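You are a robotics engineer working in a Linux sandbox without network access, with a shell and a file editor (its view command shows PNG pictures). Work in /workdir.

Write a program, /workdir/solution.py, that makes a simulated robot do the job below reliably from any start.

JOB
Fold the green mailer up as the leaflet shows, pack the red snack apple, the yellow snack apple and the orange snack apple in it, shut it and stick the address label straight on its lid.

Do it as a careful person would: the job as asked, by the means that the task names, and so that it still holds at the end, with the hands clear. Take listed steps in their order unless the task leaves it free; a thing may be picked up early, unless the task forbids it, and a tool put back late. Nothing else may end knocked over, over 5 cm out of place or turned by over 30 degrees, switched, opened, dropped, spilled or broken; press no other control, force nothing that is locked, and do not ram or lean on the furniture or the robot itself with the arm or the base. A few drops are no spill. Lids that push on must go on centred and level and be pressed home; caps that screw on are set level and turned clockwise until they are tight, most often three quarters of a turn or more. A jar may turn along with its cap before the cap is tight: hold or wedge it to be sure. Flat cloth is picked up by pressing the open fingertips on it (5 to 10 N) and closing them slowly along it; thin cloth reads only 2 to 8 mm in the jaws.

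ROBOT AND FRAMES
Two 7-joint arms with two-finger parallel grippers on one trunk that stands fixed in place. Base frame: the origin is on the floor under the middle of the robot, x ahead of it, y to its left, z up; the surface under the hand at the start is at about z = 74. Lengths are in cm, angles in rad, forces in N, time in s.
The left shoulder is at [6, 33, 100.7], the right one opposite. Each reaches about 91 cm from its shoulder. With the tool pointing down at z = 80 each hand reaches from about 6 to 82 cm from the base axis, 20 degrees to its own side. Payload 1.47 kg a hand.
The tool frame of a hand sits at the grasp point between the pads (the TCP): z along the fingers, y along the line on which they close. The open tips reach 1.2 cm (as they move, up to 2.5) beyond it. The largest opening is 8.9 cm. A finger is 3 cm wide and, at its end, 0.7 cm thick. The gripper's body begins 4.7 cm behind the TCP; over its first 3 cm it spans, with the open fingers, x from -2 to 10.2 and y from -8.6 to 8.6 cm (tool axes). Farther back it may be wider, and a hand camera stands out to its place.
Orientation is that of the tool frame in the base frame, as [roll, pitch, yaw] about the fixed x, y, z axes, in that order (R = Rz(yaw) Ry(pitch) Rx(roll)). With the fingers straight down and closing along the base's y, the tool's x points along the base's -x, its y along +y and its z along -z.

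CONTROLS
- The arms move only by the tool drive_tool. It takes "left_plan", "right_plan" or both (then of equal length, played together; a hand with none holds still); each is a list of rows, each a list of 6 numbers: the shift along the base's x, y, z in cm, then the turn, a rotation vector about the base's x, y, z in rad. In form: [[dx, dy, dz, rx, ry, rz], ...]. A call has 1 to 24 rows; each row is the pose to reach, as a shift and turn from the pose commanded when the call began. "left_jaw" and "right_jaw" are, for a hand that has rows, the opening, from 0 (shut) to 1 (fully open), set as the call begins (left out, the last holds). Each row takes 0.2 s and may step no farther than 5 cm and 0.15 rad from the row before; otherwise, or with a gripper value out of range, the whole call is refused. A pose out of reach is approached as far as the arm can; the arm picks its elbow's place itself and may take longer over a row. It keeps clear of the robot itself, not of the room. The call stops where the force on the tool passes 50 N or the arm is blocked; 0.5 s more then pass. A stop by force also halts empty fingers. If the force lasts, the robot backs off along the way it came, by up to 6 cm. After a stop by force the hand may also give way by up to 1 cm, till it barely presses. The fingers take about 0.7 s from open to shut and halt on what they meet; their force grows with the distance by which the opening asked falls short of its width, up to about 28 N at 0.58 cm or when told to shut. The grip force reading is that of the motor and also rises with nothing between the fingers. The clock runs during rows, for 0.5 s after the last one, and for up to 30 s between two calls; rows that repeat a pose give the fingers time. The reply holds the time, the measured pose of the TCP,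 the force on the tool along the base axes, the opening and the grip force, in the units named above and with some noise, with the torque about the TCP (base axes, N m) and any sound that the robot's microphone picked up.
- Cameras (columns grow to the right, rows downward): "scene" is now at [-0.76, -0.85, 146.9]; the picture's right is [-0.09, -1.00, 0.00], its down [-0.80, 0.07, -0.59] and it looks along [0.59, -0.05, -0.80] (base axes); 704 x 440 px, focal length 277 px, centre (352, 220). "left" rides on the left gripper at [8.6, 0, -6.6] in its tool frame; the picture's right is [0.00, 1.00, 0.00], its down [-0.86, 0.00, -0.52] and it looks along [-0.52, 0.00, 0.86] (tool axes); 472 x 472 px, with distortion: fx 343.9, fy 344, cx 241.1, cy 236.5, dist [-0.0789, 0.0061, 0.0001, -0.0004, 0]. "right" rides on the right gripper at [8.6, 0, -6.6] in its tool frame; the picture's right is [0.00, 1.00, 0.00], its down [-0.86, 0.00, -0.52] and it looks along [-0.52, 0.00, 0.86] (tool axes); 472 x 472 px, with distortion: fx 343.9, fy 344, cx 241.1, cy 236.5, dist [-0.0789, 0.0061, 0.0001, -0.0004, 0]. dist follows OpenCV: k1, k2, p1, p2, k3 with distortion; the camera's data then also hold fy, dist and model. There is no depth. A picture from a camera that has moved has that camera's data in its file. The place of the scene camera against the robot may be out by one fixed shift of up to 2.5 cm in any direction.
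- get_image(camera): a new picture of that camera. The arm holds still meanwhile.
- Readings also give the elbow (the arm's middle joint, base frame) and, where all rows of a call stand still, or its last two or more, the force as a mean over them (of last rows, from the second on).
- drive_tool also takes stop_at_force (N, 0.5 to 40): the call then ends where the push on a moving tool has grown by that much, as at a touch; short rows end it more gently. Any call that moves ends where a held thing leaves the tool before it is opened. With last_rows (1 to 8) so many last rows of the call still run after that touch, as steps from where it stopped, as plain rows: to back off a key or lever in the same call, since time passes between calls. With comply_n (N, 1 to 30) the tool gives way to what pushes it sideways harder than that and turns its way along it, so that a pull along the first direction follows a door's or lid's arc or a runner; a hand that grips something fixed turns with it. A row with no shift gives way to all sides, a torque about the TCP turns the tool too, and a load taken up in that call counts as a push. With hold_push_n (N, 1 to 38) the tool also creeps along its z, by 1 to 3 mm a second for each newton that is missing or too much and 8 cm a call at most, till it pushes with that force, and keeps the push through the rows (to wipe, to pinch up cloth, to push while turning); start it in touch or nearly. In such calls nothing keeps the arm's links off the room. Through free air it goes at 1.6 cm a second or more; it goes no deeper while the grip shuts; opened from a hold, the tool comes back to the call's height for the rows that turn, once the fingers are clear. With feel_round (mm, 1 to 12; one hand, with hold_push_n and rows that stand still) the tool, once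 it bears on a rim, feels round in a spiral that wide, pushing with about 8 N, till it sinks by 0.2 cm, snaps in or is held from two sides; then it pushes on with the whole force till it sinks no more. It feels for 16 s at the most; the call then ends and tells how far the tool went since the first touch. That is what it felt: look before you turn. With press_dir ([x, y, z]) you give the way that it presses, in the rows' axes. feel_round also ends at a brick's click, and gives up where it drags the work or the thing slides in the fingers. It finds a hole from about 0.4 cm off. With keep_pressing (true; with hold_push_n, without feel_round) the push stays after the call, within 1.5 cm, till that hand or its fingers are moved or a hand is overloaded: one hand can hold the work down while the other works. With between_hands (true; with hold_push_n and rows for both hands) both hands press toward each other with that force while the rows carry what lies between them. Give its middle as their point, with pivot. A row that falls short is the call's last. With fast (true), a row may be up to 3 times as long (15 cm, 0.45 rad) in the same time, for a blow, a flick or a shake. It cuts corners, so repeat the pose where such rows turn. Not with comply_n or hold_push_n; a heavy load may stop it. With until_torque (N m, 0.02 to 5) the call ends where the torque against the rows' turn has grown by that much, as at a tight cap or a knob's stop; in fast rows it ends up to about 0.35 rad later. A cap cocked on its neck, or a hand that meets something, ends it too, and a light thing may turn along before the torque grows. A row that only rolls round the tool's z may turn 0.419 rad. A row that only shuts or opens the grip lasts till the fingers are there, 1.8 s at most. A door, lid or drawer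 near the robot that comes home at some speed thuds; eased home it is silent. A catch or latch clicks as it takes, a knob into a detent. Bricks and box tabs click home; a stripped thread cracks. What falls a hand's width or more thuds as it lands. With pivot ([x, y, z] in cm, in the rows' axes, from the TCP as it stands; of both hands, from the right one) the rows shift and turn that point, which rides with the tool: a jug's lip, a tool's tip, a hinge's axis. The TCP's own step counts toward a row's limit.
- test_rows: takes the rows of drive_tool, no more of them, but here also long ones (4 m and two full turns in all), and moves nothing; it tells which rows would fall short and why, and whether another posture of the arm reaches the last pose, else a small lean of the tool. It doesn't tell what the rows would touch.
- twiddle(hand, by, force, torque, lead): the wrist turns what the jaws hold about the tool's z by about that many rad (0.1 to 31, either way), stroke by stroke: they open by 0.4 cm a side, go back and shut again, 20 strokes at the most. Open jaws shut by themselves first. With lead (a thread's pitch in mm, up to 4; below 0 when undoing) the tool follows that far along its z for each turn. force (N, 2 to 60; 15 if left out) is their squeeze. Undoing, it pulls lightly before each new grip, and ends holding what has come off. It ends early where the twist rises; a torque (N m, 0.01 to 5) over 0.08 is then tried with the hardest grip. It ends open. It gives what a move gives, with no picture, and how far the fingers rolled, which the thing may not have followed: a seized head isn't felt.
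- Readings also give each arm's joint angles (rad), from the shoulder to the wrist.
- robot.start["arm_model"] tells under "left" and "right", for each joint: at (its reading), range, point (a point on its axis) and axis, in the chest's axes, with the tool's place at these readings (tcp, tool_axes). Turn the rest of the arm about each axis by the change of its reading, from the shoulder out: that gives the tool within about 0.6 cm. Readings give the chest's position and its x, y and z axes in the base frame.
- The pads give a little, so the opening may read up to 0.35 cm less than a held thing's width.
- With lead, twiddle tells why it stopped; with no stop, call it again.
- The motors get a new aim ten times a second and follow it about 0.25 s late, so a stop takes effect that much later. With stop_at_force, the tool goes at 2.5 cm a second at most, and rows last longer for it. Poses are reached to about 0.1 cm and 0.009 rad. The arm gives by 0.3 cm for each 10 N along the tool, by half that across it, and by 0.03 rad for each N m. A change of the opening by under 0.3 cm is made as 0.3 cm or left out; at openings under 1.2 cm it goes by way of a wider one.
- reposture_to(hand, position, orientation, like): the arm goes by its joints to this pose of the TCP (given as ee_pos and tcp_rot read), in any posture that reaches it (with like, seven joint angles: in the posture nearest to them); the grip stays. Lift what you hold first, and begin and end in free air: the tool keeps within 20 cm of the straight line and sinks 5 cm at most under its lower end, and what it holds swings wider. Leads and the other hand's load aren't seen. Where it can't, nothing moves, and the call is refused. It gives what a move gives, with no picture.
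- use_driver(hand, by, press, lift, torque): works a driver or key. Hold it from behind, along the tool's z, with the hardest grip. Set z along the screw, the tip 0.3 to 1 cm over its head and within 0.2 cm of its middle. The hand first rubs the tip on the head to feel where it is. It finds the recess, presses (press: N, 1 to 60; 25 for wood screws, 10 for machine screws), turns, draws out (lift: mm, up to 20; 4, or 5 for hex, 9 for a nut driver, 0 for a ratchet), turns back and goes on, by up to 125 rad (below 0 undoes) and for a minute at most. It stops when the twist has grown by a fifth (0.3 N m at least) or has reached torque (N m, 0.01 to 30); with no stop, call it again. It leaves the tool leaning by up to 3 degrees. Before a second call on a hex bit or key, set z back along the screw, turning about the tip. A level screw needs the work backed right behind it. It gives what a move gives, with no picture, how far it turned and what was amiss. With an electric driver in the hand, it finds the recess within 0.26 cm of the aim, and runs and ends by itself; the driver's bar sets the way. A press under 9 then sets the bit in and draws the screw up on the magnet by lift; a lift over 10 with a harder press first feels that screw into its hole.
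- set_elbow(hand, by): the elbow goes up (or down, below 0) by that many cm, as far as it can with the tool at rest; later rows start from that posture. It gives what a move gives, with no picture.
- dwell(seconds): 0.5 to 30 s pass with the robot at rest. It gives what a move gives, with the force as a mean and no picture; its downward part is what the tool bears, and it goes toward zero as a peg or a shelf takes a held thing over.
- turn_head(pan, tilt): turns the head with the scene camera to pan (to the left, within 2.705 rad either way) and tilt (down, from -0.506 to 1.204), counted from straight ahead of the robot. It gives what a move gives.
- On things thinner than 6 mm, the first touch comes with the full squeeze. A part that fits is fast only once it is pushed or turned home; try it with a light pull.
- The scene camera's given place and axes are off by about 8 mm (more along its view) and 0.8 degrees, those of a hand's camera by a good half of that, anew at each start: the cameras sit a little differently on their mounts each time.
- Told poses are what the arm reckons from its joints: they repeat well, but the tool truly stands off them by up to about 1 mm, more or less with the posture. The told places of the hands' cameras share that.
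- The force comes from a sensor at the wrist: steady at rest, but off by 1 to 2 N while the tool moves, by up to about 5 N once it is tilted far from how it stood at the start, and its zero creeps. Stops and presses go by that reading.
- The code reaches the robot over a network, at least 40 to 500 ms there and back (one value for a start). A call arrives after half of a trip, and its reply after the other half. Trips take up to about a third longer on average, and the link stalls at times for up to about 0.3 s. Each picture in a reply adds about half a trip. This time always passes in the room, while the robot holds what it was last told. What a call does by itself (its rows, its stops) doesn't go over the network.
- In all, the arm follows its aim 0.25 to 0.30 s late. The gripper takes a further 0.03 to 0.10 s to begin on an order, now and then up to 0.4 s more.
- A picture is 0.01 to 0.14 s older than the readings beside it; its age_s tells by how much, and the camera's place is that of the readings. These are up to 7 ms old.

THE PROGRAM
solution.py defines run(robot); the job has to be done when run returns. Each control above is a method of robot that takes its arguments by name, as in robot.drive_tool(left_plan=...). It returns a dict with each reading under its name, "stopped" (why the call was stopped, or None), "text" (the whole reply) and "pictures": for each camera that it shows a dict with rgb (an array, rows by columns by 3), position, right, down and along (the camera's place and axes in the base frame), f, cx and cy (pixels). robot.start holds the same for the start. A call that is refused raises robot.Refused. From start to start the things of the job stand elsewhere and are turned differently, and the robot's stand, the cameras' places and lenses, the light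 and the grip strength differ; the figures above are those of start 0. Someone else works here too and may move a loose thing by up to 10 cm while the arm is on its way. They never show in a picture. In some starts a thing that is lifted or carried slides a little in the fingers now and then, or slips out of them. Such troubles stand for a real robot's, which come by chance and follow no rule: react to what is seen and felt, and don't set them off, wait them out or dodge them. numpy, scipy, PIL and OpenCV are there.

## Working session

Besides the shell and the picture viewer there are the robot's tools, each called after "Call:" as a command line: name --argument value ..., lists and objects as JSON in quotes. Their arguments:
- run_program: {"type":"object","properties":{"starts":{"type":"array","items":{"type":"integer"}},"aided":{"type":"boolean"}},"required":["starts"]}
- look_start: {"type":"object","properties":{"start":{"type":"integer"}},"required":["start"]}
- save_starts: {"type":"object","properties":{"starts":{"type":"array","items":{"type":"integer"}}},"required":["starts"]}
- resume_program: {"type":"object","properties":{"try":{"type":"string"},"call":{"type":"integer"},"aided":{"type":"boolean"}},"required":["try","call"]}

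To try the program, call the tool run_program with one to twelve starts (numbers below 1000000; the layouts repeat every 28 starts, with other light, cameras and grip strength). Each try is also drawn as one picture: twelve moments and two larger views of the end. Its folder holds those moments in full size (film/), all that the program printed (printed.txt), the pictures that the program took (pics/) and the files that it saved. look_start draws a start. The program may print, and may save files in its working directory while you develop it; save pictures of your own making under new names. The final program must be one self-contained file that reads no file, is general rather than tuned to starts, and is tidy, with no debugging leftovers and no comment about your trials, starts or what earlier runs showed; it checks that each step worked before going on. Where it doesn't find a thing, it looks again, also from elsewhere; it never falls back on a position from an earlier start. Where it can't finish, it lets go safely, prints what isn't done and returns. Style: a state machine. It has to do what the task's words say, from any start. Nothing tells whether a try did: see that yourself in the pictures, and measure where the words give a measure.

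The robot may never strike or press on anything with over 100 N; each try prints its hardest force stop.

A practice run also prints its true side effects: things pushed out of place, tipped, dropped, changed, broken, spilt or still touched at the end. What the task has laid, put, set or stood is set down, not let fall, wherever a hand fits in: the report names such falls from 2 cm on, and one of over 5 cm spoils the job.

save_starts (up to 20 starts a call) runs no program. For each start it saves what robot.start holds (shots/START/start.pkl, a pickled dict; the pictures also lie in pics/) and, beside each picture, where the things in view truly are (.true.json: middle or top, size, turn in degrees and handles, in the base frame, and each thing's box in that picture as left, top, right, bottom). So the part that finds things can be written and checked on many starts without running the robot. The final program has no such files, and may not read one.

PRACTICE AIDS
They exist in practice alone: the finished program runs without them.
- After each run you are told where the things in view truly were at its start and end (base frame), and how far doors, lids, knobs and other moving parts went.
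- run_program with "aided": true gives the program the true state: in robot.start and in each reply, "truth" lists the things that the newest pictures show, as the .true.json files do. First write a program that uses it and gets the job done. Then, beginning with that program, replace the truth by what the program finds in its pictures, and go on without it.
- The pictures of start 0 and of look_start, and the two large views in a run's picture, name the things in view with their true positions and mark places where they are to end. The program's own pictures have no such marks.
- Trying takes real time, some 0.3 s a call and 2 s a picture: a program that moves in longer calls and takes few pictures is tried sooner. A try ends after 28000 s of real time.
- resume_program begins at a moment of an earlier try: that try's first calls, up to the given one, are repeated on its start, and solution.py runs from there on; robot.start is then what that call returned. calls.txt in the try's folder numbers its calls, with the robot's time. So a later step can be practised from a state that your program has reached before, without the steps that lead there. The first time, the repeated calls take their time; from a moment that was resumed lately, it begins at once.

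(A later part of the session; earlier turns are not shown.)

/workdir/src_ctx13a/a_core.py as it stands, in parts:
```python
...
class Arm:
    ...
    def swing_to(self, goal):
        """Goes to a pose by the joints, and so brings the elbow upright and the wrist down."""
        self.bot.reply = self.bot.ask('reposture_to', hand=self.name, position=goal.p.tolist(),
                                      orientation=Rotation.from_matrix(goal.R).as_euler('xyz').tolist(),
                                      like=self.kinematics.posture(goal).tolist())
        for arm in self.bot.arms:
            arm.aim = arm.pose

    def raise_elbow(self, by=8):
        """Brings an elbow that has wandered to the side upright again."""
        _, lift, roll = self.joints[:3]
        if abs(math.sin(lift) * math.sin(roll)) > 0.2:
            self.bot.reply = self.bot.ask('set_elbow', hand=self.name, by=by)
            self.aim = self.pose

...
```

```bash
cd /workdir; cat dev/log.py; cat dev/j6.py; cat dev/lg.sh
```

```text
# ---- dev logger (not part of the final program)
import pickle, traceback, time, base64, zlib
np.set_printoptions(precision=2, suppress=True, linewidth=200)
SHORT = lambda n: n[13:].replace('right ', 'R').replace('left ', 'L').replace(' wall', '').replace('wall ', '').replace(' ear', 'E').replace('lid wing', 'wing').replace(' flap', '')
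def KEY(k): return k if isinstance(k, str) else ('R' if k[1] > 0 else 'L') + k[0].replace(' ear', 'E')
LOG = open('log.txt', 'w', buffering=1)
def log(*a): print(*a, file=LOG)
SNAP = None
class Dev:
    def __init__(s, robot):
        s.r = robot; s.start = dict(robot.start); s.Refused = robot.Refused; s.n = 0; s.job = None; s.truth = {}; s.t = 0; s.pics = []
        if SNAP: s.start['arm_model'] = SNAP['model']; s.n = SNAP['call']
    def __getattr__(s, name):
        f = getattr(s.r, name)
        def call(**kw):
            names = [x.name for x in traceback.extract_stack() if x.name not in ('<module>', 'run', 'play', 'move', '<lambda>', 'call', 'wrapped', 'together', 'traced', '<listcomp>', '_run_code', '_run_module_as_main', 'run_path', '_run_module_code', 'g', 'ask')]
            where = '/'.join(names[-3:])
            try: rep = f(**kw)
            except s.Refused as e: log('  REFUSED', where, str(e)[:200]); raise
            s.n += 1; s.t = rep.get('time', s.t)
            for t in rep.get('truth', []) if rep.get('pictures') else []:
                if 'now' in t: s.truth[SHORT(t['name'])] = t['now']
                if t['name'] == 'green mailer': s.truth['M'] = (*t['centre'], t['yaw'], t['tilt'])
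                if t['name'] == 'snack apple': s.truth.setdefault('A', set()).add(tuple(t['centre']))
                if t['name'] == 'address label': s.truth['L'] = (*t['centre'], t['yaw'], t['tilt'])
            if name == 'get_image':
                p = rep['pictures'][kw['camera']]; s.pics.append((s.n, kw['camera'], int(np.asarray(p['rgb']).astype(np.int64).sum())))
                heard = rep['text'].partition('heard:')[2].split('\n')[0]
                log(f'  {s.n} {s.t:.0f}s ' + (f'HEARD {heard}' if heard else f'pic {kw["camera"]} {where}')); return rep
            F = s.job.eyes.box if s.job and 'x' in s.job.eyes.state else Frame(0, 0, 0); out = []
            for h in ('left', 'right'):
                if h + '_plan' in kw or kw.get('hand') == h or np.linalg.norm(rep[h + '_wrist_force']) > 4:
                    P = Pose(rep[h + '_ee_pos'], Rotation.from_euler('xyz', rep[h + '_tcp_rot']).as_matrix()); g = rep[h + '_finger_gap']
                    out.append(f"{h[0].upper() if h + '_plan' in kw else h[0]} {F.local(P.back(-tip_reach(g)).p)} F{np.round(np.array(rep[h + '_wrist_force']) @ F.R).astype(int)} g{g}" + f" J{np.round(rep[h + '_joint angles'], 1)} E{np.round(rep[h + '_elbow']).astype(int)}")
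            heard = rep['text'].partition('heard:')[2].split('\n')[0]
            log(f'  {s.n} {s.t:.0f}s {where if name == "drive_tool" else name}', *out, *(['STOP', rep['stopped'][:90]] if rep.get('stopped') else []), *(['HEARD', heard] if heard else []))
            return rep
        return call
def instrument(job, dev):
    tracks = []
    def traced(name):
        f = getattr(job.eyes, name)
        def g(*a, **kw):
            before = dict(job.eyes.state); t0 = time.process_time()
            if name != 'calibrate': dev.truth = {}
            try: return f(*a, **kw)
            finally:
                st, T = job.eyes.state, dev.truth; M = T.get('M')
                hinges = ' '.join(f"{KEY(k)}={st[k]:.0f}" + (f"/{T[KEY(k)]:.0f}" if KEY(k) in T else '') for k in MAILER.panels if abs(st[k]) > 1.5 or abs(T.get(KEY(k), 0)) > 1.5)
                err = f"err {frame_of(st).local(M[:3]).round(2)} {signed(M[3] - st['yaw']):.1f} tilt {M[4]}" if M else ''
                mm = f'mm {job.eyes.mismatch(st):.3f} stray {job.eyes.stray(st):.3f}' if job.eyes.views else ''
                log(f"SEE {dev.n} ({st['x']:.2f},{st['y']:.2f},{st['yaw']:.1f}) {err} {mm} cpu {time.process_time() - t0:.1f} | {hinges}", *([sorted(T['A'])] if 'A' in T and job.packed else []))
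                tracks.append(dict(call=dev.n, before=before, after=dict(st), truth=dict(T), args=list(a[1:]), pics=dev.pics[-len(job.eyes.views):] if name != 'calibrate' else list(dev.pics)))
                pickle.dump(tracks, open('tracks.pkl', 'wb'))
        setattr(job.eyes, name, g)
    traced('track'); traced('calibrate')
    fit0 = LABEL.fit
    def label_fit(state, spreads, views, *a):
        out, n = fit0(state, spreads, views, *a)
        if len(views) > 1:
            log('LABEL', dev.n, n, {k: round(float(out[k]), 2) for k in spreads}, 'truth', dev.truth.get('L'), dev.truth.get('M'))
            labels.append(dict(call=dev.n, before={**state, 'root': vars(state.get('root', ORIGIN))}, after={k: out[k] for k in spreads}, spreads=spreads, args=a, pics=dev.pics[-len(views):])); pickle.dump(labels, open('labels.pkl', 'wb'))
        return out, n
    labels = []; LABEL.fit = label_fit
    def wrap(name, f):
        def wrapped():
            log(f'== {name} call {dev.n} t={dev.t:.0f} apples {[a.round(1).tolist() for a in job.apples]}')
            if job.plan:
                fr = lambda b: (b.x, b.y, b.yaw)
                snap = dict(state=name, call=dev.n, model=dev.start['arm_model'], eyes=dict(job.eyes.state), 
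                            room={**{k: v for k, v in vars(job.room).items() if k not in ('feeder', 'to_leaflet')}}, leaflet=np.packbits(job.room.to_leaflet < Room.BLUR), feeder=fr(job.room.feeder),
                            holder=job.holder and job.holder.name, hold_at=job.hold_at and (fr(job.hold_at[0]), *job.hold_at[1:]), apples=job.apples, packed=job.packed, labelled=job.labelled, pinch=job.pinch and tuple(job.pinch),
                            aims={a.name: (a.aim.p, a.aim.R) for a in job.bot.arms})
                open(f'snap_{dev.n:03d}_{name.replace(" ", "_")}.txt', 'w').write(base64.b64encode(zlib.compress(pickle.dumps(snap, 4))).decode())
            if name in STOP_AT: return 'done'
            if name in JOLTS:
                log('JOLT', name); JOLTS.pop(name)(job); log('JOLTED')
            try: nxt = f()
            except (Trouble, dev.Refused) as e: log('TROUBLE', name, e); raise
            if name == 'survey': log('PLAN edge', job.room.line, 'right', job.room.right, 'feeder', vars(job.room.feeder)['origin'], job.room.feeder.yaw, dev.truth.get('L'), sorted(dev.truth.get('A', [])), {k: (job.plan.hands[k].name[0], round(b.x), b.y, b.yaw) for k, b in job.plan.stations.items()})
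            return nxt
        return wrapped
    job.states = {k: wrap(k, f) for k, f in job.states.items()}
STOP_AT = ()
JOLTS = {}
SETUP = None
DEV_TRIES = None
def run(robot):
    dev = Dev(robot); job = dev.job = Job(dev); instrument(job, dev)
    if DEV_TRIES: job.TRIES = DEV_TRIES
    if SETUP: SETUP(job, dev)
    if SNAP:
        S = SNAP; job.eyes.state = {**job.eyes.state, **S['eyes']}
        r = job.room = Room.__new__(Room); vars(r).update(S['room']); r.feeder = Frame(*S['feeder']); sh = Room.POINTS.shape[:2]
        m = np.unpackbits(S['leaflet'])[:sh[0] * sh[1]].reshape(sh); r.to_leaflet = Room.CELL * (cv2.distanceTransform(1 - m, cv2.DIST_L2, 5) - cv2.distanceTransform(m, cv2.DIST_L2, 5)) + Room.BLUR
        job.plan = Plan(job.bot, r); job.holder = S['holder'] and getattr(job, S['holder']); job.hold_at = S['hold_at'] and (Frame(*S['hold_at'][0]), *S['hold_at'][1:])
        job.apples, job.packed, job.pinch = S['apples'], S['packed'], S['pinch'] and Pinch(*S['pinch'])
        job.labelled = S.get('labelled', False)
        for a in job.bot.arms: a.aim = Pose(*S['aims'][a.name]); a.jaw = a.gap if a.gap > 1.2 else 0
    try: job.run(*([SNAP['state']] if SNAP else []))
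    except Exception: log(traceback.format_exc()); raise
    finally:
        for c in ('scene',): job.eyes.view(c)
        log('END', dev.n, dev.t)
import re, sys, collections
low = collections.defaultdict(list)
for run in sys.argv[1:]:
    for l in open(run + '/log.txt'):
        for m in re.finditer(r' ([LR]) \[[^\]]*\] F\[[^\]]*\] g\S+ J\[([^\]]*)\]', l):
            q = [float(x) for x in m[2].split()]
            if q[5] < 0.25: low[l.split()[2], m[1]].append(f"{run.split('start')[1]}:{l.split()[0]}({q[2]},{q[4]},{q[5]})")
for k, v in low.items(): print(k, len(v), ' '.join(v[:14]))
#!/bin/bash
# dev/lg.sh log 'from-regex' 'to-regex' : compact log view
sed -n "/$2/,/${3:-^END}/p" $1 | grep -vE " pic (scene|left|right)| dwell" | sed -E 's/ J\[[^]]*\] E\[[^]]*\]//g; s/ mm [0-9.]+ stray [0-9.]+ cpu [0-9.]+//; s/travel\/travel/tr/; s/the force on the tool changed by as much.*//; s/  +/ /g; s/\[ /[/g' | cut -c1-${W:-200}
```

```bash
cd /workdir; cat > dev/j3.py <<'EOF'
import re, sys, collections
# per run: list calls where |J3|>1.0 and elbow is far out
for run in sys.argv[1:]:
    state=None; out=collections.OrderedDict()
    try: L=open(run + '/log.txt')
    except: continue
    for l in L:
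        if l.startswith('=='): state=l.split(' call')[0][3:]
        for m in re.finditer(r' ([LR]) \[[^\]]*\] F\[[^\]]*\] g\S+ J\[([^\]]*)\] E\[([^\]]*)\]', l):
            q = [float(x) for x in m[2].split()]; e=[int(x) for x in m[3].split()]
            if abs(q[2])>1.0 or abs(e[1])>52:
                k=(state,m[1]); o=out.setdefault(k,[0,0,l.split()[0]+':'+l.split()[2]])
                if abs(q[2])>abs(o[0]): o[0]=q[2]
                o[1]=max(o[1],abs(e[1]))
    print(run[5:], '; '.join(f'{k[0]}/{k[1]} {v[0]} y{v[1]}' for k,v in out.items()))
EOF
python3 dev/j3.py runs/060_* runs/053_* runs/051_*
```

```text
060_start102 slide/R -2.4 y54; slide/L -0.7 y54; back wall/R 1.6 y62; front wall/L -1.4 y20; front wall/R 1.9 y44; right ears/R 0.8 y55; left ears/R 0.8 y55; left ears/L 2.2 y32; left flap/R 1.2 y54; left latch/R 1.2 y54; left latch/L 1.7 y43; right flap/R 1.9 y54; right flap/L 1.5 y51; right latch/L 1.2 y46; right latch/R 1.2 y37; place/L 2.6 y53; place/R 1.2 y7; pack/L 2.6 y45; pack/R 1.3 y26; right wing/L 1.5 y53; left wing/L 1.4 y48; shut/L 1.1 y36; stick/L 2.4 y55; smooth/L 2.4 y54
060_start57 slide/R -1.8 y50; left ears/L 1.1 y31; left latch/L 2.2 y32; right flap/L 2.2 y22; right flap/R 1.9 y18; right latch/L 2.1 y20; right latch/R 2.4 y54; place/L 2.1 y25; place/R 1.1 y25; pack/R -2.0 y44; right wing/L 1.2 y48; left wing/L 1.1 y46; shut/L 1.1 y40; stick/L 1.1 y34
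060_start58 right flap/L 1.4 y50; right latch/L 1.3 y49; right latch/R 1.1 y25; place/L 1.2 y49; place/R 1.1 y26; pack/R -1.9 y47; right wing/R -1.8 y57; tuck/R 2.0 y50
060_start62 right ears/R -1.4 y47; left latch/L 1.3 y33; right flap/L 1.5 y53; right flap/R 2.4 y57; right latch/L 1.4 y53; right latch/R 1.3 y24; place/L 1.4 y54; place/R 1.3 y14; pack/R -2.1 y48
060_start63 right flap/L 1.3 y50; right flap/R 2.4 y57; right latch/L 1.3 y50; right latch/R 1.3 y25; place/L 1.3 y50; place/R 1.3 y13; pack/R 1.5 y11; right wing/R -1.1 y54; peel/R -0.7 y53
060_start64 slide/R -1.2 y27; left flap/R 1.4 y53; left latch/R 1.4 y53; right flap/R 1.9 y53; right latch/R 2.4 y54; place/R 1.2 y24; pack/R -2.1 y50
060_start65 back wall/R 1.3 y45
060_start70 left latch/L 1.1 y32; right flap/L 1.5 y56; right flap/R 2.0 y18; right latch/L 1.4 y56; right latch/R 2.4 y54; place/L 2.6 y57; pack/R -1.7 y59; right wing/R -1.8 y61; left wing/R -1.8 y60; crease/R -1.8 y61
060_start71 back wall/R 1.4 y51; left flap/R 1.4 y54; left latch/R 1.4 y55; right flap/R 1.9 y56; right latch/R 2.4 y54; place/R 1.4 y18; pack/R 1.7 y15
060_start75 left latch/L 1.2 y33; right flap/L 1.5 y55; right flap/R 1.2 y41; right latch/L 1.4 y55; right latch/R 1.3 y21; place/L 1.5 y57; place/R 1.3 y12; pack/R 1.5 y10
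060_start79 slide/R -2.1 y51; back wall/R 1.1 y37; left flap/R 1.3 y56; left latch/R 1.3 y56; right flap/R 1.9 y55; right latch/R 2.4 y54; place/R 1.2 y24; pack/R -1.9 y58; right wing/R -1.8 y57; peel/R -0.7 y54; smooth/R -0.7 y53
060_start80 right flap/L 1.5 y55; right flap/R 2.4 y56; right latch/L 1.4 y55; right latch/R 1.3 y22; place/L 1.4 y56; place/R 1.3 y15; pack/R -1.6 y58; right wing/R -1.8 y62; left wing/R -1.9 y59; crease/R -1.8 y61
053_start28 left latch/L 1.3 y34; right flap/L 1.4 y51; right flap/R 2.0 y44; right latch/L 1.3 y51; right latch/R 2.0 y55; place/L 1.3 y52; place/R 1.2 y24; pack/R -1.8 y54; right wing/R -1.9 y56; peel/R -0.7 y54
053_start29 slide/R -1.9 y49; left ears/L 1.6 y22; left flap/R 1.2 y52; left flap/L 1.2 y36; left latch/R 1.2 y52; left latch/L 1.7 y47; right flap/R 1.9 y52; right flap/L 1.5 y56; right latch/L 1.4 y56; right latch/R 2.3 y38; place/L 2.6 y57; place/R 2.3 y37; pack/R -2.6 y55; pack/L 1.5 y60; right wing/R -1.1 y55; peel/R -0.7 y53; stick/R -1.4 y46
053_start31 slide/R -2.2 y53; front wall/L 1.1 y28; left ears/L 2.2 y20; left flap/L 2.1 y36; left latch/L 1.3 y34; right flap/L 1.5 y55; right latch/L 1.4 y55; right latch/R 1.2 y25; place/L 1.5 y56; place/R 1.2 y23; pack/R -2.0 y54; right wing/R -1.9 y56; peel/R -0.7 y53
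053_start37 back wall/R 1.3 y44; right ears/L 2.2 y36
053_start38 slide/R -2.3 y48; back wall/R -1.9 y61; front wall/R -2.2 y39; right ears/R -1.9 y30; left ears/L 2.2 y20; left flap/L 2.0 y38; left latch/L 1.5 y39; right flap/L 1.4 y52; right latch/L 1.3 y52; place/L 1.4 y52; pack/R -2.6 y53; right wing/R -1.9 y56; peel/R -0.7 y54
053_start40 left flap/R 1.1 y49; left latch/R 1.1 y49; right flap/R 1.9 y32; right flap/L 1.1 y44; right latch/R 2.3 y37; right latch/L 1.1 y44; place/R 2.3 y37; pack/R 2.7 y63; right wing/R 2.5 y58; left wing/R 2.1 y62; crease/R 2.2 y63; shut/R 2.1 y50; peel/R 2.5 y58; stick/R 2.1 y50; stick/L 1.1 y34; smooth/R 2.1 y50
053_start42 left flap/L 1.3 y30; left latch/L 1.3 y35; right flap/L 1.5 y55; right flap/R 2.0 y20; right latch/L 1.4 y55; right latch/R 1.3 y21; place/L 1.5 y56; place/R 1.3 y8; pack/R 1.4 y8; right wing/R -1.2 y54
053_start43 back wall/R 1.4 y50; right ears/L 2.5 y47
053_start47 left latch/L 1.1 y32; right flap/L 1.5 y56; right latch/L 1.4 y56; right latch/R 1.2 y25; place/L 2.6 y57; place/R 1.2 y24; pack/R 1.8 y33; right wing/L 1.6 y60; right wing/R -0.7 y54; left wing/L 1.5 y55; tuck/L 1.2 y42; shut/R -1.6 y40
053_start51 slide/R -2.1 y51; back wall/R 1.1 y36; right ears/R 1.2 y23; left ears/R 1.1 y50; left ears/L 1.3 y31; left flap/R 1.4 y59; left flap/L 1.3 y37; left latch/R 1.4 y59; left latch/L 1.8 y48; right flap/R 2.6 y59; right flap/L 1.3 y49; right latch/L 1.2 y49; right latch/R 2.5 y38; place/L 1.2 y49; place/R 2.4 y36; pack/R 2.6 y62; right wing/R 2.5 y59; left wing/R 2.1 y62; crease/R 2.1 y62; shut/R 2.1 y49; peel/R 2.5 y58; stick/R 1.8 y38; smooth/R 1.8 y12
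053_start55 front wall/L 2.0 y20; left ears/L 1.4 y32; left flap/L 1.3 y37; left latch/L 1.8 y48; right flap/L 1.4 y54; right flap/R 2.0 y20; right latch/L 1.4 y54; right latch/R 1.3 y34; place/L 1.4 y54; place/R 1.2 y6; pack/R 1.3 y6
053_start74 slide/R -2.5 y54
051_start32 left ears/L 1.1 y31; left flap/R 1.3 y55; left flap/L 1.1 y31; left latch/R 1.3 y55; left latch/L 1.7 y46; right flap/R 1.9 y55; right flap/L 1.4 y52; right latch/L 1.4 y52; right latch/R 2.2 y38; place/L 1.4 y52; place/R 2.2 y37; pack/R 2.3 y53
051_start33 slide/R -2.1 y55; left flap/R 1.4 y56; left latch/R 1.4 y56; right flap/R 1.9 y56; right flap/L 1.2 y47; right latch/L 1.2 y48; right latch/R 2.3 y38; place/L 1.2 y47; place/R 2.3 y37; pack/R 2.3 y51; pack/L 1.4 y21
051_start39 left latch/L 1.7 y44; right flap/L 1.4 y52; right latch/L 1.3 y52; place/L 1.3 y52
051_start41 slide/R -2.1 y48; left flap/R 1.3 y49; left latch/R 1.3 y49; right flap/R 1.9 y50; right latch/R 2.3 y37; place/R 2.3 y37; pack/R 2.3 y43
051_start44 left latch/L 1.1 y32; right flap/L 1.5 y56; right flap/R 1.1 y38; right latch/L 1.4 y55; right latch/R 1.3 y24; place/L 1.5 y57; place/R 1.3 y14; pack/R 1.5 y35
051_start45 left flap/L 1.3 y28; left latch/L 1.3 y35; right flap/L 1.5 y55; right flap/R 2.0 y18; right latch/L 1.4 y55; right latch/R 2.2 y39; place/L 1.5 y56; place/R 2.2 y38; pack/R 2.2 y54
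051_start46 slide/R -2.2 y55; slide/L -0.7 y55; back wall/R 1.6 y63; front wall/L -1.4 y53; front wall/R 1.9 y45; right ears/R 0.7 y53; left ears/R 0.7 y54; left ears/L 2.3 y31; left flap/R 1.1 y53; left latch/R 1.1 y52; left latch/L 1.6 y43; right flap/R 2.0 y51; right flap/L 1.5 y51; right latch/L 1.2 y46; right latch/R 1.2 y36; place/L 2.6 y53; place/R 1.2 y6; pack/R 2.5 y58; right wing/L 1.5 y57; left wing/L 1.5 y53; tuck/L 1.1 y39; shut/L 1.1 y38
051_start48 slide/R -1.6 y54; left flap/R 1.3 y54; left latch/R 1.3 y54; right flap/R 1.9 y54; right latch/R 2.3 y37; place/R 2.3 y37; pack/R 2.3 y51
051_start49 slide/R -2.1 y46; left flap/L 1.1 y27; left flap/R 1.2 y48; left latch/R 1.1 y49; left latch/L 1.1 y32; right flap/R 1.9 y49; right flap/L 1.5 y54; right latch/L 1.4 y55; right latch/R 2.2 y38; place/L 1.4 y55; place/R 2.2 y37; pack/R 2.3 y56
051_start50 slide/R -1.7 y50; front wall/R 1.9 y20; right ears/R 1.3 y18; left ears/R 1.1 y50; left flap/R 1.9 y59; left latch/R 1.4 y59; right flap/R 1.9 y58; right flap/L 1.2 y46; right latch/L 1.2 y46; right latch/R 2.1 y35; place/L 1.1 y46; place/R 1.2 y6; pack/R 2.5 y31
051_start53 left latch/L 1.3 y34; right flap/L 1.4 y51; right flap/R 2.1 y26; right latch/L 1.3 y51; right latch/R 1.3 y25; place/L 1.3 y51; place/R 1.3 y12; pack/R 2.5 y32
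051_start54 slide/R -2.1 y51; right flap/R 2.0 y19; right latch/R 1.3 y35; place/R 1.2 y6; pack/R 2.5 y33
```

```bash
cd /workdir; cat > dev/el.sh <<'EOF'
#!/bin/bash
# dev/el.sh run hand from to : joints and elbow per call
python3 - "$@" <<'PY'
import re,sys
run,hand,a,b=sys.argv[1:5]; on=False
for l in open(run+'/log.txt'):
    if l.startswith('== '+a): on=True
    elif l.startswith('== '+b) and on: break
    if not on: continue
    if l.startswith(('==','TROUBLE')): print(l.strip()[:60]); continue
    m=re.search(r' '+hand+r' (\[[^\]]*\]) F\[[^\]]*\] g\S+ J\[([^\]]*)\] E\[([^\]]*)\]',l)
    if m or 'set_elbow' in l or 'reposture' in l: print(l.split()[0],l.split()[2][-34:],*(re.sub(' +',' ',g) for g in (m.groups() if m else ())),sep=' | ')
PY
EOF
chmod +x dev/el.sh; dev/el.sh runs/060_start64 R 'left ears' 'place'; grep PLAN runs/060_start64/log.txt | cut -c1-700
```

```text
== left ears call 153 t=331 apples [[54.4, -35.5], [64.3, -2
159 | poise_at_lid/travel/travel | [17.96 18.4 18.29] | -0.7 1.1 0.9 1.2 0.5 1.4 -1.3 |  30 -47 111
162 | ready/hold/grip_lid | [ 7.55 16.33 13.65] | -0.6 1.1 0.9 1.4 0.5 1.1 -1.3 |  32 -45 110
163 | hold/grip_lid/grip | [ 6.92 16.14 13.54] | -0.6 1.1 0.9 1.4 0.5 1.1 -1.3 |  32 -45 110
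164 | ears/ready/hold | [ 6.92 16.13 13.54] | -0.6 1.1 0.9 1.4 0.5 1.1 -1.3 |  32 -45 110
== left flap call 180 t=387 apples [[54.4, -35.5], [64.3, -2
182 | flap/ready/hold | [ 7. 16.17 13.55] | -0.6 1.1 0.9 1.4 0.5 1.1 -1.3 |  32 -45 110
194 | flap/raise_side | [ 7.02 16.17 17.82] | -0.6 1.1 1. 1.4 0.6 1.2 -1.3 |  31 -45 112
196 | flap/raise_side | [ 6.99 16.16 13.6 ] | -0.6 1.1 0.9 1.4 0.5 1.1 -1.3 |  32 -45 110
197 | flap/raise_side/stand_back_wall | [ 6.92 4.84 17.03] | -1.1 0.9 1.4 2.2 0.7 0.6 -2.2 |  21 -53 117
198 | raise_side/stand_back_wall/bear | [ 6.9 4.82 17.03] | -1.1 0.9 1.4 2.2 0.7 0.6 -2.2 |  21 -53 117
199 | raise_side/stand_back_wall/bear | [ 6.9 4.88 17.02] | -1.1 0.9 1.4 2.2 0.7 0.6 -2.2 |  21 -53 117
200 | flap/raise_side/stand_back_wall | [ 6.9 5.95 17.07] | -1.1 0.9 1.3 2.2 0.7 0.6 -2.1 |  22 -52 117
== left latch call 206 t=437 apples [[54.4, -35.5], [64.3, -
208 | latch/ready/hold | [ 6.93 5.8 17.07] | -1.1 0.9 1.3 2.2 0.7 0.6 -2.1 |  22 -52 117
212 | latch/stand_back_wall | [ 6.91 4.68 17.02] | -1.1 0.9 1.4 2.3 0.7 0.6 -2.2 |  21 -53 117
213 | latch/stand_back_wall/bear | [ 6.91 4.71 17.01] | -1.1 0.9 1.4 2.2 0.7 0.6 -2.2 |  21 -53 117
214 | latch/stand_back_wall/bear | [ 6.94 4.82 16.99] | -1.1 1. 1.4 2.2 0.7 0.6 -2.2 |  21 -53 117
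215 | latch/stand_back_wall | [ 6.93 5.87 17.07] | -1.1 0.9 1.3 2.2 0.7 0.6 -2.1 |  22 -52 117
== right flap call 245 t=516 apples [[54.4, -35.5], [64.3, -
247 | hold/stand_aside/let_go | [ 7.14 6.08 17. ] | -1.1 0.9 1.3 2.2 0.6 0.7 -2.1 |  22 -51 117
248 | let_go/leave_lid/grip | [ 7.21 6.09 16.94] | -1.1 0.9 1.3 2.2 0.6 0.7 -2.1 |  22 -51 117
249 | stand_aside/let_go/leave_lid | [19.51 5.96 23.99] | -1.4 0.8 1.4 2.1 0.6 1. -1.9 |  15 -53 121
250 | stand_aside/travel/travel | [ 37.96 -11.24 38.6 ] | -1.4 -0.8 0.7 1.9 0.5 1.9 -0.8 |  7 -14 123
259 | lookout/travel/travel | [18.03 -3. 16.95] | -1.5 -1.5 1.1 2.2 1.3 1.9 1.  |  8 -4 105
262 | raise_side/travel/travel | [26.58 0.01 11.05] | -2.1 -1. 1.6 2.3 1.6 2. 2.  |  24 -15 116
264 | flap/raise_side | [23.71 0.02 1. ] | -2.2 -1.1 1.9 2.3 1.8 1.9 1.9 |  26 -14 112
270 | flap/raise_side | [ 5.77 -1.02 8.38] | -1.5 -1. 1.7 2.4 2. 1.7 2.3 |  10 -8 116
271 | flap/raise_side | [ 5.79 -1.03 6.53] | -1.6 -1. 1.7 2.4 2. 1.7 2.3 |  11 -8 116
272 | flap/raise_side | [18.09 -1.5 17.01] | -1.7 -0.9 1.4 2.4 1.6 1.9 2.2 |  14 -12 120
273 | lookout/travel/travel | [18.1 -3.01 17.02] | -1.4 -1.2 1.2 2.2 1.1 1.7 1.1 |  5 -6 112
== right latch call 275 t=576 apples [[54.4, -35.5], [64.3, 
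278 | lookout/travel/travel | [18.08 -3. 17.03] | -1.3 -1.2 1.2 2.2 1.1 1.6 1.1 |  5 -6 112
288 | latch_side/travel/travel | [20.22 -1.38 17.21] | -1.1 -0.7 1.2 2.3 0.9 1.1 -2.2 |  3 -16 125
289 | latch_side/travel/travel | [21.35 -0.98 17.05] | -0.9 -0.2 1.1 2.3 0.2 1. -3.  |  7 -27 130
290 | latch/latch_side | [15.38 -1. 9.85] | -0.7 0.2 1.2 2.3 -0.3 0.8 -2.5 |  15 -35 129
291 | latch/latch_side | [ 9.27 -0.97 5.38] | -0.4 0.4 1. 2.2 -0.5 0.8 -2.2 |  21 -35 126
292 | latch/latch_side | [ 8. -1.04 4.51] | -0.3 0.5 0.9 2.2 -0.6 0.8 -2.2 |  22 -34 125
293 | latch/latch_side | [ 8.36 -0.96 3.55] | -0.3 0.5 0.9 2.2 -0.6 0.7 -2.2 |  23 -35 125
294 | latch/latch_side | [ 8.75 -1.02 2.25] | -0.3 0.5 0.9 2.2 -0.6 0.7 -2.2 |  23 -35 125
295 | latch/latch_side | [ 8.8 -1.03 0.92] | -0.3 0.5 0.9 2.2 -0.6 0.7 -2.2 |  24 -35 124
296 | latch/latch_side | [ 9.08 -1. 0.93] | -0.3 0.5 0.9 2.2 -0.6 0.7 -2.2 |  24 -35 124
297 | latch/latch_side | [ 9.5 -0.96 1.04] | -0.3 0.5 0.9 2.2 -0.6 0.7 -2.2 |  24 -35 124
298 | latch/latch_side | [ 9.79 -0.98 1.04] | -0.3 0.5 0.9 2.2 -0.6 0.7 -2.2 |  24 -35 124
299 | latch/latch_side | [10.2 -0.92 1.04] | -0.4 0.5 0.9 2.2 -0.6 0.7 -2.2 |  24 -35 125
300 | latch/latch_side | [10.2 -0.92 1.04] | -0.3 0.5 0.9 2.2 -0.6 0.7 -2.2 |  24 -35 125
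301 | latch/latch_side/grip | [10.21 -0.95 1.13] | -0.3 0.5 0.9 2.2 -0.6 0.7 -2.2 |  24 -35 125
302 | latch/latch_side | [18.04 -3.96 16.72] | -0.7 -0.3 1. 2.3 0.3 1. -3.  |  4 -25 129
303 | lookout/travel/travel | [18.03 -3.23 16.95] | -1.2 -0.9 1.3 2.2 0.9 1.3 -0.  |  3 -11 120
304 | lookout/travel/travel | [18.06 -3.04 17.04] | -1.3 -1.1 1.3 2.2 1. 1.6 1.2 |  4 -7 115
307 | seat_side/travel/travel | [10.61 -1.23 14.76] | -1.1 -0.5 1.4 2.3 0.8 0.9 -2.  |  5 -20 127
308 | seat_side/travel/travel | [ 9.4 -0.97 11.07] | -1.5 -0.4 1.9 2.2 0.4 0.9 -2.9 |  10 -20 128
309 | latch/seat_side | [ 9.56 -0.98 7.98] | -1.5 -0.4 2. 2.2 0.5 0.8 -3.  |  10 -19 127
310 | latch/seat_side | [ 9.42 -0.99 7.2 ] | -1.6 -0.4 2.1 2.2 0.5 0.8 -3.  |  11 -19 127
311 | latch/seat_side | [16.03 -2.01 15.94] | -1.4 0.2 1.9 2.2 -0.3 1. -2.5 |  12 -38 129
312 | lookout/travel/travel | [17.76 -2.79 20.2 ] | -1.7 0.1 2.2 2.1 -0.2 1.2 0.8 |  10 -35 130
313 | lookout/travel/travel | [18.09 -3.02 16.96] | -1.9 0.2 2.3 2.3 -0.2 1. 2.1 |  9 -37 130
316 | stand_aside/travel/travel | [ 38.03 -10.93 38.53] | -1.9 0.9 2.4 1.9 -0.6 1.9 0.6 |  3 -54 121
317 | stand_aside/untwist | [38.09 3.97 38.44] | -1.4 0.6 1.9 1.5 -0.6 1.8 0.4 |  14 -48 125
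318 | set_elbow
319 | reposture_to
320 | stand_aside/untwist | [ 37.98 -10.95 38.48] | -0.5 -0.5 0.2 2. 0.1 1.7 -0.3 |  -2 -27 129
PLAN edge [-0.  37.3] right -54.5 feeder [67.68 39.11 74.  ] -123.71336940468784 (67.6, 39.3, 81.5, -124.0, 0) [(42.3, -13.4, 76.6), (50.6, -23.7, 76.6), (69.3, -23.0, 76.6)] {'back wall': ('r', 45, 0, -90), 'front wall': ('l', 45, 0, -90), 'right ears': ('r', 48, 0, -90), 'left ears': ('l', 48, 0, -90), 'left flap': ('l', 48, 0, -90), 'left latch': ('l', 48, 0, -90), 'right flap': ('r', 48, 0, -90), 'right latch': ('r', 48, 0, -90), 'pack': ('r', 48, 0, -90), 'close': ('r', 48, -2, -100)}
```

```bash
cd /workdir; cat src/d_plan.py
```

```text
# ---------------------------------------------------------------- planning
# The shapes are the angles at which the hinges come to rest after each piece of work.

BACK_UP = {'back': 54}
FRONT_UP = {'front': 92, ('front ear', 1): -41, ('front ear', -1): -41}
TUCK_CREASED = {'tuck': 57}
LID_CREASED = {'lid': 28, ('wing', 1): 103}
AJAR = {'lid': 48, 'tuck': 60}
SHUT = {'back': 90, 'lid': 92, 'tuck': 88}
PIVOT = vec(0, 7, 0)
FLAT = MAILER.surface({'x': 0, 'y': 0, 'yaw': 0}) - TABLE * UP
MARGIN = 1.0


def ears_in(side):
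    return {('front ear', side): 92, ('back ear', side): 95, 'front': 82}


def flap(side, outer, top, inner):
    return {('outer', side): outer, ('top', side): top, ('inner', side): inner}


def raised(side):
    return flap(side, 50, 52, 7)


def sprung(side):
    return flap(side, 51, 44, 58)


def latched(side):
    return {**flap(side, 90, 85, 95), 'back': 88, 'front': 88}


def aside(arm):
    """Out of the way of the work and of the head's view."""
    return Pose((37, -38 * arm.side, 115), axes(-UP, X))


def apart(first, second):
    return cKDTree(first).query(second)[0].min()


def viewpoint(arm, room, target, heading, height):
    """A pose from which the hand's camera looks down at a target from about that side, or None."""
    for drop, turn in itertools.product((0, 4, 8), (0, 20, -20, 40, -40)):
        side = vec(cos(heading + turn), sin(heading + turn), 0) * vec(1, -arm.side, 0)
        pose = Pose(target + (height - drop) * (UP + 0.6 * side) - 4.6 * side, axes(-UP, side))
        if room.clearance(hand_points(pose, OPEN)) > 5 and arm.kinematics.follows([pose]):
            return pose
    return None


class Understudy:
    """Stands in for an arm while work is rehearsed, and notes where the hand would go."""

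    force = np.zeros(3)

    def __init__(self, arm):
        self.side, self.shoulder, self.kinematics = arm.side, arm.shoulder, arm.kinematics
        self.aim, self.gap, self.ways, self.points = None, 0.0, [], []

    def travel(self, goal, *via, gap=None):
        self.aim = goal
        self.ways.append([])
        self.move(goal, gap=gap)

    def move(self, *way, gap=None, **options):
        self.grip(gap)
        for pose in way:
            self.points += [hand_points(step, self.gap) for step in self.aim.steps_to(pose, 2, 0.2)]
            self.ways[-1].append(pose)
            self.aim = pose

    def grip(self, gap):
        self.gap = self.gap if gap is None else gap

    def press(self, pose, force):
        self.move(pose)

    def bear(self, force):
        pass

    def raise_elbow(self):
        pass


class Rehearsal:
    """The room and the reach that a piece of work takes, wherever the mailer lies."""

    def __init__(self, work, hand, other, shape):
        self.hand, self.arms, box = hand, [Understudy(hand), Understudy(other)], Frame(0, 0, 0)
        work(*self.arms, box)
        self.mailer = box.local(MAILER.surface(placed(shape, box)))
        points = box.local(np.concatenate([points for arm in self.arms for points in arm.points]))
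        self.points = np.r_[self.mailer, np.unique((points * 1.5).round(), axis=0) / 1.5]

    def footprint(self, box):
        return self.points @ box.R.T + box.origin

    def within_reach(self, box, spare):
        shift = vec(box.x, box.y, 0)
        return all(arm.kinematics.follows([pose.turned(TABLE * UP, box.R) + shift for pose in way], spare)
                   for arm in self.arms for way in arm.ways)


def holding(work, back, hand_over=False):
    """The work of one hand, together with the other one's hold on the lid, which it may take over afterward."""
    def both(hand, holder, box):
        for arm in (holder, hand) if hand_over else (holder,):
            poise_at_lid(arm, box, back, 0)
            grip_lid(arm, box, back, 0)
        work(hand, holder, box)
    return both


def back_wall_work(hand, helper, blank):
    poise_at_tuck(hand, helper, blank)
    get_under_tuck(hand, helper, blank, 4.8)
    sweep_back_wall(hand, helper, blank)


def front_wall_work(hand, helper, blank):
    pin_base(helper, blank, 2.5)
    raise_front_wall(hand, blank)
    poise_at_front_wall(hand, blank)
    fold_front_wall(hand, helper, blank, 26)
    holder = hand if hand.side < 0 else helper
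    poise_at_lid(holder, blank, BACK_UP['back'], 0)
    grip_lid(holder, blank, BACK_UP['back'], 0)


def ear_work(hand, holder, box):
    fold_ears(hand, box, BACK_UP['back'])


def flap_work(hand, holder, box):
    nudge_front_wall(hand, box, 86)
    raise_side(hand, holder, box, box, 60, 0)


def latch_work(hand, holder, box):
    latch_side(hand, box, False)


def side_work(hand, holder, box):
    flap_work(hand, holder, box)
    latch_work(hand, holder, box)


def packing_work(hand, holder, box):
    for slot in SLOTS:
        hand.travel(over_slot(box, slot), gap=OPEN)
        hand.move(slot_pose(box, slot))


def closing_work(hand, other, box):
    fold_wing(hand, box)
    grip_wing(hand, box)
    fold_wing(other, box)
    fold_tuck(other, box)
    crease_lid(hand, box)
    square_wing(other, box)
    shut_lid(hand, other, box, backstop(other, box))


def sticking_work(hand, helper, box, pinch):
    hover_label(hand, label_spot(box), pinch)
    lay_label(hand, helper, label_spot(box), pinch, HANGING)
    smooth_label(helper, label_spot(box))


def label_work(pinch):
    def work(hand, other, box):
        closing_work(hand, other, box)
        for turn in (-3, 3):
            sticking_work(other, hand, Frame(box.x, box.y, box.yaw + turn), pinch)
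    return work


class Plan:
    """Where the mailer is to lie for each stage, so that the arms reach it and touch nothing else."""

    def __init__(self, bot, room):
        self.bot, self.room, self.stations, self.hands, self.zones = bot, room, {}, {}, {'slide': None}
        self.lay_out('slide', None)

    def lay_out(self, stage, box):
        """Plans the stages from this one on, for a mailer that lies there now."""
        left, right = self.bot.arms
        self.done = list(itertools.takewhile(lambda name: name != stage, self.zones))
        self.last, self.shape = box, {}
        self.add('back wall', self.edge_places(), (back_wall_work, right, 0), (back_wall_work, left, 6))
        self.shape.update(BACK_UP)
        self.add('front wall', self.edge_places(), (front_wall_work, left, 0), (front_wall_work, right, 3))
        self.shape.update(FRONT_UP)
        for hand in (right, left):
            self.add(f'{hand.name} ears', self.work_places(hand), (holding(ear_work, 54, hand is right), hand, 0))
            self.shape.update(ears_in(hand.side))
        for hand in (left, right):
            self.add(f'{hand.name} flap', self.work_places(hand), (holding(side_work, self.shape['back']), hand, 0),
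                     (holding(flap_work, self.shape['back']), hand, 12))
            self.shape.update(raised(hand.side), back=88)
            self.add(f'{hand.name} latch', self.work_places(hand), (holding(latch_work, 88, hand is left), hand, 0))
            self.shape.update(latched(hand.side))
        self.add('pack', self.work_places(right), (holding(packing_work, 88), right, 0))
        self.add('close', self.work_places(None, -100), *[
            (holding(label_work(pinch), 88), right, 4 * rank) for rank, pinch in enumerate(self.pinches()[:3])])

    def edge_places(self):
        """Places with the front wall beyond the table's edge, each with how ill it suits."""
        return [(Frame(self.room.edge(y) + inset, y, -90), 0.3 * abs(y) + 2 * abs(inset - 8))
                for y in range(-34, 9, 2) for inset in (8, 7, 6, 5)]

    def work_places(self, hand, best_yaw=-90):
        middle = -4.5 + 4.5 * hand.side if hand else -5
        nearest = self.room.edge(0) + 7.5
        return [(Frame(x, y, yaw), 0.6 * abs(x - 48) + 0.2 * abs(y - middle) + 0.4 * abs(yaw - best_yaw))
                for x in sorted({max(x, nearest) for x in (39, 42, 45, 48, 51, 54)})
                for y in range(-40, 11, 2) for yaw in (-90, -100, -80, -110, -70)]

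    def add(self, stage, places, *ways):
        """Picks the best place, and the best of the ways to do a stage: its work, its hand and a handicap."""
        if stage in self.done:
            return
        choices = []
        for work, hand, handicap in ways:
            rehearsal = Rehearsal(work, hand, self.bot.other(hand), self.shape)
            for box, cost in places:
                room = self.room.clearance(rehearsal.footprint(box))
                if room >= MARGIN:
                    shift = 0 if self.last is None or box.near(self.last, 0.1, 0.1) else 3
                    choices += [(handicap + cost + shift + 2 * max(0, 2.5 - room) + strain, rehearsal, box, spare)
                                for strain, spare in ((0, 0.13), (5, 0.05))]
        for _, rehearsal, box, spare in sorted(choices, key=lambda choice: choice[0]):
            way = [frame.point(0, 0, 0) + rehearsal.mailer @ frame.R.T for frame in blend(self.last or box, box)]
            if self.room.clearance(np.concatenate(way)) >= MARGIN / 2 and rehearsal.within_reach(box, spare):
                self.stations[stage], self.hands[stage], self.last = box, rehearsal.hand, box
                self.zones[stage] = low_part(np.concatenate([rehearsal.footprint(box), *way]))
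                return
        raise Trouble(f'there is no room for the {stage}')

    def pinches(self, box=None):
        """The ways to pinch the label that the left arm reaches at the feeder and over the box, the easiest first."""
        def strain(pinch):
            hand, helper = Understudy(self.bot.left), Understudy(self.bot.right)
            poise_at_label(hand, self.room.feeder, pinch)
            peel_label(hand, self.room.feeder, pinch)
            if box:
                sticking_work(hand, helper, box, pinch)
            return leading(not all(hand.kinematics.follows(way, spare) for way in hand.ways)
                           for spare in (0.15, 0.09, 0.03))

        strains = {pinch: strain(pinch) for pinch in PINCHES}
        if min(strains.values()) == 3:
            raise Trouble('the label is out of reach')
        return sorted((pinch for pinch in PINCHES if strains[pinch] < 3), key=strains.get)

    def slide(self, blank):
        """Finds strokes that bring the flat blank to the table's edge."""
        enough = min(MARGIN, self.room.clearance(swept([blank])) - 0.3)
        for way in self.ways_to_edge(blank, enough):
            if self.room.clearance(swept(way)) >= enough and (strokes := self.strokes_along(way)):
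                hands = [hand_points(in_notch(finger, frame, 1), 0)
                         for fingers, frames in strokes for finger in fingers for frame in frames]
                self.zones['slide'] = low_part(np.concatenate([swept(way), *hands]))
                return strokes
        raise Trouble('there is no room to turn the blank')

    def ways_to_edge(self, blank, enough):
        """Straight ways, ways with a turn in a free place, and at last winding ones."""
        goal, edge = self.stations['back wall'], self.room.edge(0)
        turn = signed(goal.yaw - blank.yaw)
        ends = [Frame(goal.x, goal.y, blank.yaw + way) for way in (turn, turn - math.copysign(360, turn))
                if abs(way) < 250]
        places = list(itertools.product(np.arange(edge + 8, edge + 33, 3), range(-30, 13, 3)))
        yield from sorted([blend(blank, end) for end in ends] + [
            blend(blank, around(*place, blank.yaw), around(*place, end.yaw), end)
            for end in ends for place in places], key=len)
        for turn, end in itertools.product((3, 1.5, 4.5, 2), ends):
            yield from self.winding_way(blank, end, enough, vec(0.84, 0.84, turn))

    def winding_way(self, blank, end, enough, step):
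        """Searches step by step, in x, y and yaw, for a way out of a tight spot."""
        first, last = (vec(*frame.point(*PIVOT)[:2], frame.yaw) for frame in (blank, end))
        queue, seen = [(0, 0, (0, 0, 0), [])], set()
        while queue and len(seen) < 20000:
            _, cost, cell, way = heapq.heappop(queue)
            way = way + [around(*(first + step * cell))]
            if (room := self.room.clearance(swept(way[-1:]))) < enough:
                continue
            if np.abs((last - first) / step - cell).max() < 1:
                yield way + [end]
                return
            for move in itertools.product((-1, 0, 1), repeat=3):
                if (ahead := tuple(np.add(cell, move))) not in seen:
                    seen.add(ahead)
                    spent = cost + norm(move) + 0.5 * max(0, 3 - room)
                    heapq.heappush(queue, (spent + 2 * norm((last - first) / step - ahead), spent, ahead, way))

    def strokes_along(self, way):
        """Splits a way into stretches, each with a pair of fingers that can steer the blank along it."""
        strokes = []
        while len(way) > 1:
            lasts = functools.cache(functools.partial(self.steers, way))
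            pairs = [[Finger(arm, *notch, camera * notch[1]) for arm, notch, camera in zip(arms, cage, cameras)]
                     for cage in CAGES for arms in itertools.permutations(self.bot.arms)
                     for cameras in itertools.product((1, -1), repeat=2)]
            count, fingers = 0, None
            for pair in pairs:
                if count < len(way) and min(map(lasts, pair)) > count:
                    clear = leading(hands_apart(pair, frame) for frame in way[:min(map(lasts, pair))])
                    count, fingers = max((count, fingers), (clear, pair), key=lambda choice: choice[0])
            if count < min(4, len(way)):
                return None
            strokes.append((fingers, way[:count]))
            way = way[count - 1:]
        return strokes

    def steers(self, way, finger):
        """For how many frames of a way a finger can stay in its notch. Once off the table, it has to stay off."""
        inside = np.array([in_notch(finger, frame).p[0] for frame in way]) - self.room.edge(0)
        least = np.minimum.accumulate(inside)
        clear = leading(min(self.room.clearance(hand_points(in_notch(finger, frame, out), 0)) for out in (0, 1))
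                        >= MARGIN / 2 for frame in way[:leading((least > -0.5) | (inside < least + 0.3))])
        return clear and finger.arm.kinematics.passes([in_notch(finger, frame, 0.8, 8) for frame in way[:clear]])

    def free_stages(self, apple, stage):
        """For how many stages from this one on an apple is out of the way."""
        stages = list(self.zones)
        return leading(self.zones[name].query(apple)[0] > APPLE + 1.5 for name in stages[stages.index(stage):])

    def parking_places(self, apple, others, stage):
        """Free places on the table, first those that are near and stay out of the way the longest."""
        places, shoulder = [], self.bot.right.shoulder[:2]
        for x, y in itertools.product(np.arange(5, 50, 2), np.arange(5, 110, 2)):
            place = vec(self.room.edge(apple[1]) + x, self.room.right + y)
            reach, stages = norm(place - shoulder), self.free_stages(place, stage)
            if (stages and 28 < reach < 70 and all(norm(place - other) > 8 for other in others)
                    and self.room.clearance(vec(*place, TABLE + APPLE)[None]) > 6):
                crowded = max(0, 7 - min(x, y)) + max(0, reach - 60) + max(0, 7 - self.zones[stage].query(place)[0])
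                places.append((norm(place - apple) + 4 * crowded - 30 * stages, place))
        return [place for _, place in sorted(places, key=lambda choice: choice[0])]


def low_part(points):
    """What would meet an apple on the table, seen from above."""
    return cKDTree(points[points[:, 2] < TABLE + 2 * APPLE + 1.5, :2])


def swept(way):
    return np.concatenate([FLAT @ frame.R.T + frame.origin for frame in way])


def around(x, y, yaw):
    """The blank's frame with the middle of the sheet at a point."""
    return Frame(*Frame(x, y, yaw).point(*-PIVOT)[:2], yaw)


def blend(*frames):
    """Small steps through these frames, turning about the middle of the sheet."""
    way = [frames[0]]
    for start, end in zip(frames, frames[1:]):
        first, last = (vec(*frame.point(*PIVOT)[:2], frame.yaw) for frame in (start, end))
        count = math.ceil(max(norm((last - first)[:2]) / 1.2, abs(last[2] - first[2]) / 3) - 1e-6)
        way += [around(*step) for step in np.linspace(first, last, count + 1)[1:]]
    return way


def hands_apart(fingers, blank):
    """Whether the hands, and the arms seen from above, keep clear of each other."""
    poses = [in_notch(finger, blank) for finger in fingers]
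    arms = [np.linspace(finger.arm.shoulder, pose.p, 15)[:, :2] for finger, pose in zip(fingers, poses)]
    return apart(*arms) > 17 and apart(*(hand_points(pose, 0) for pose in poses)) > 8
```

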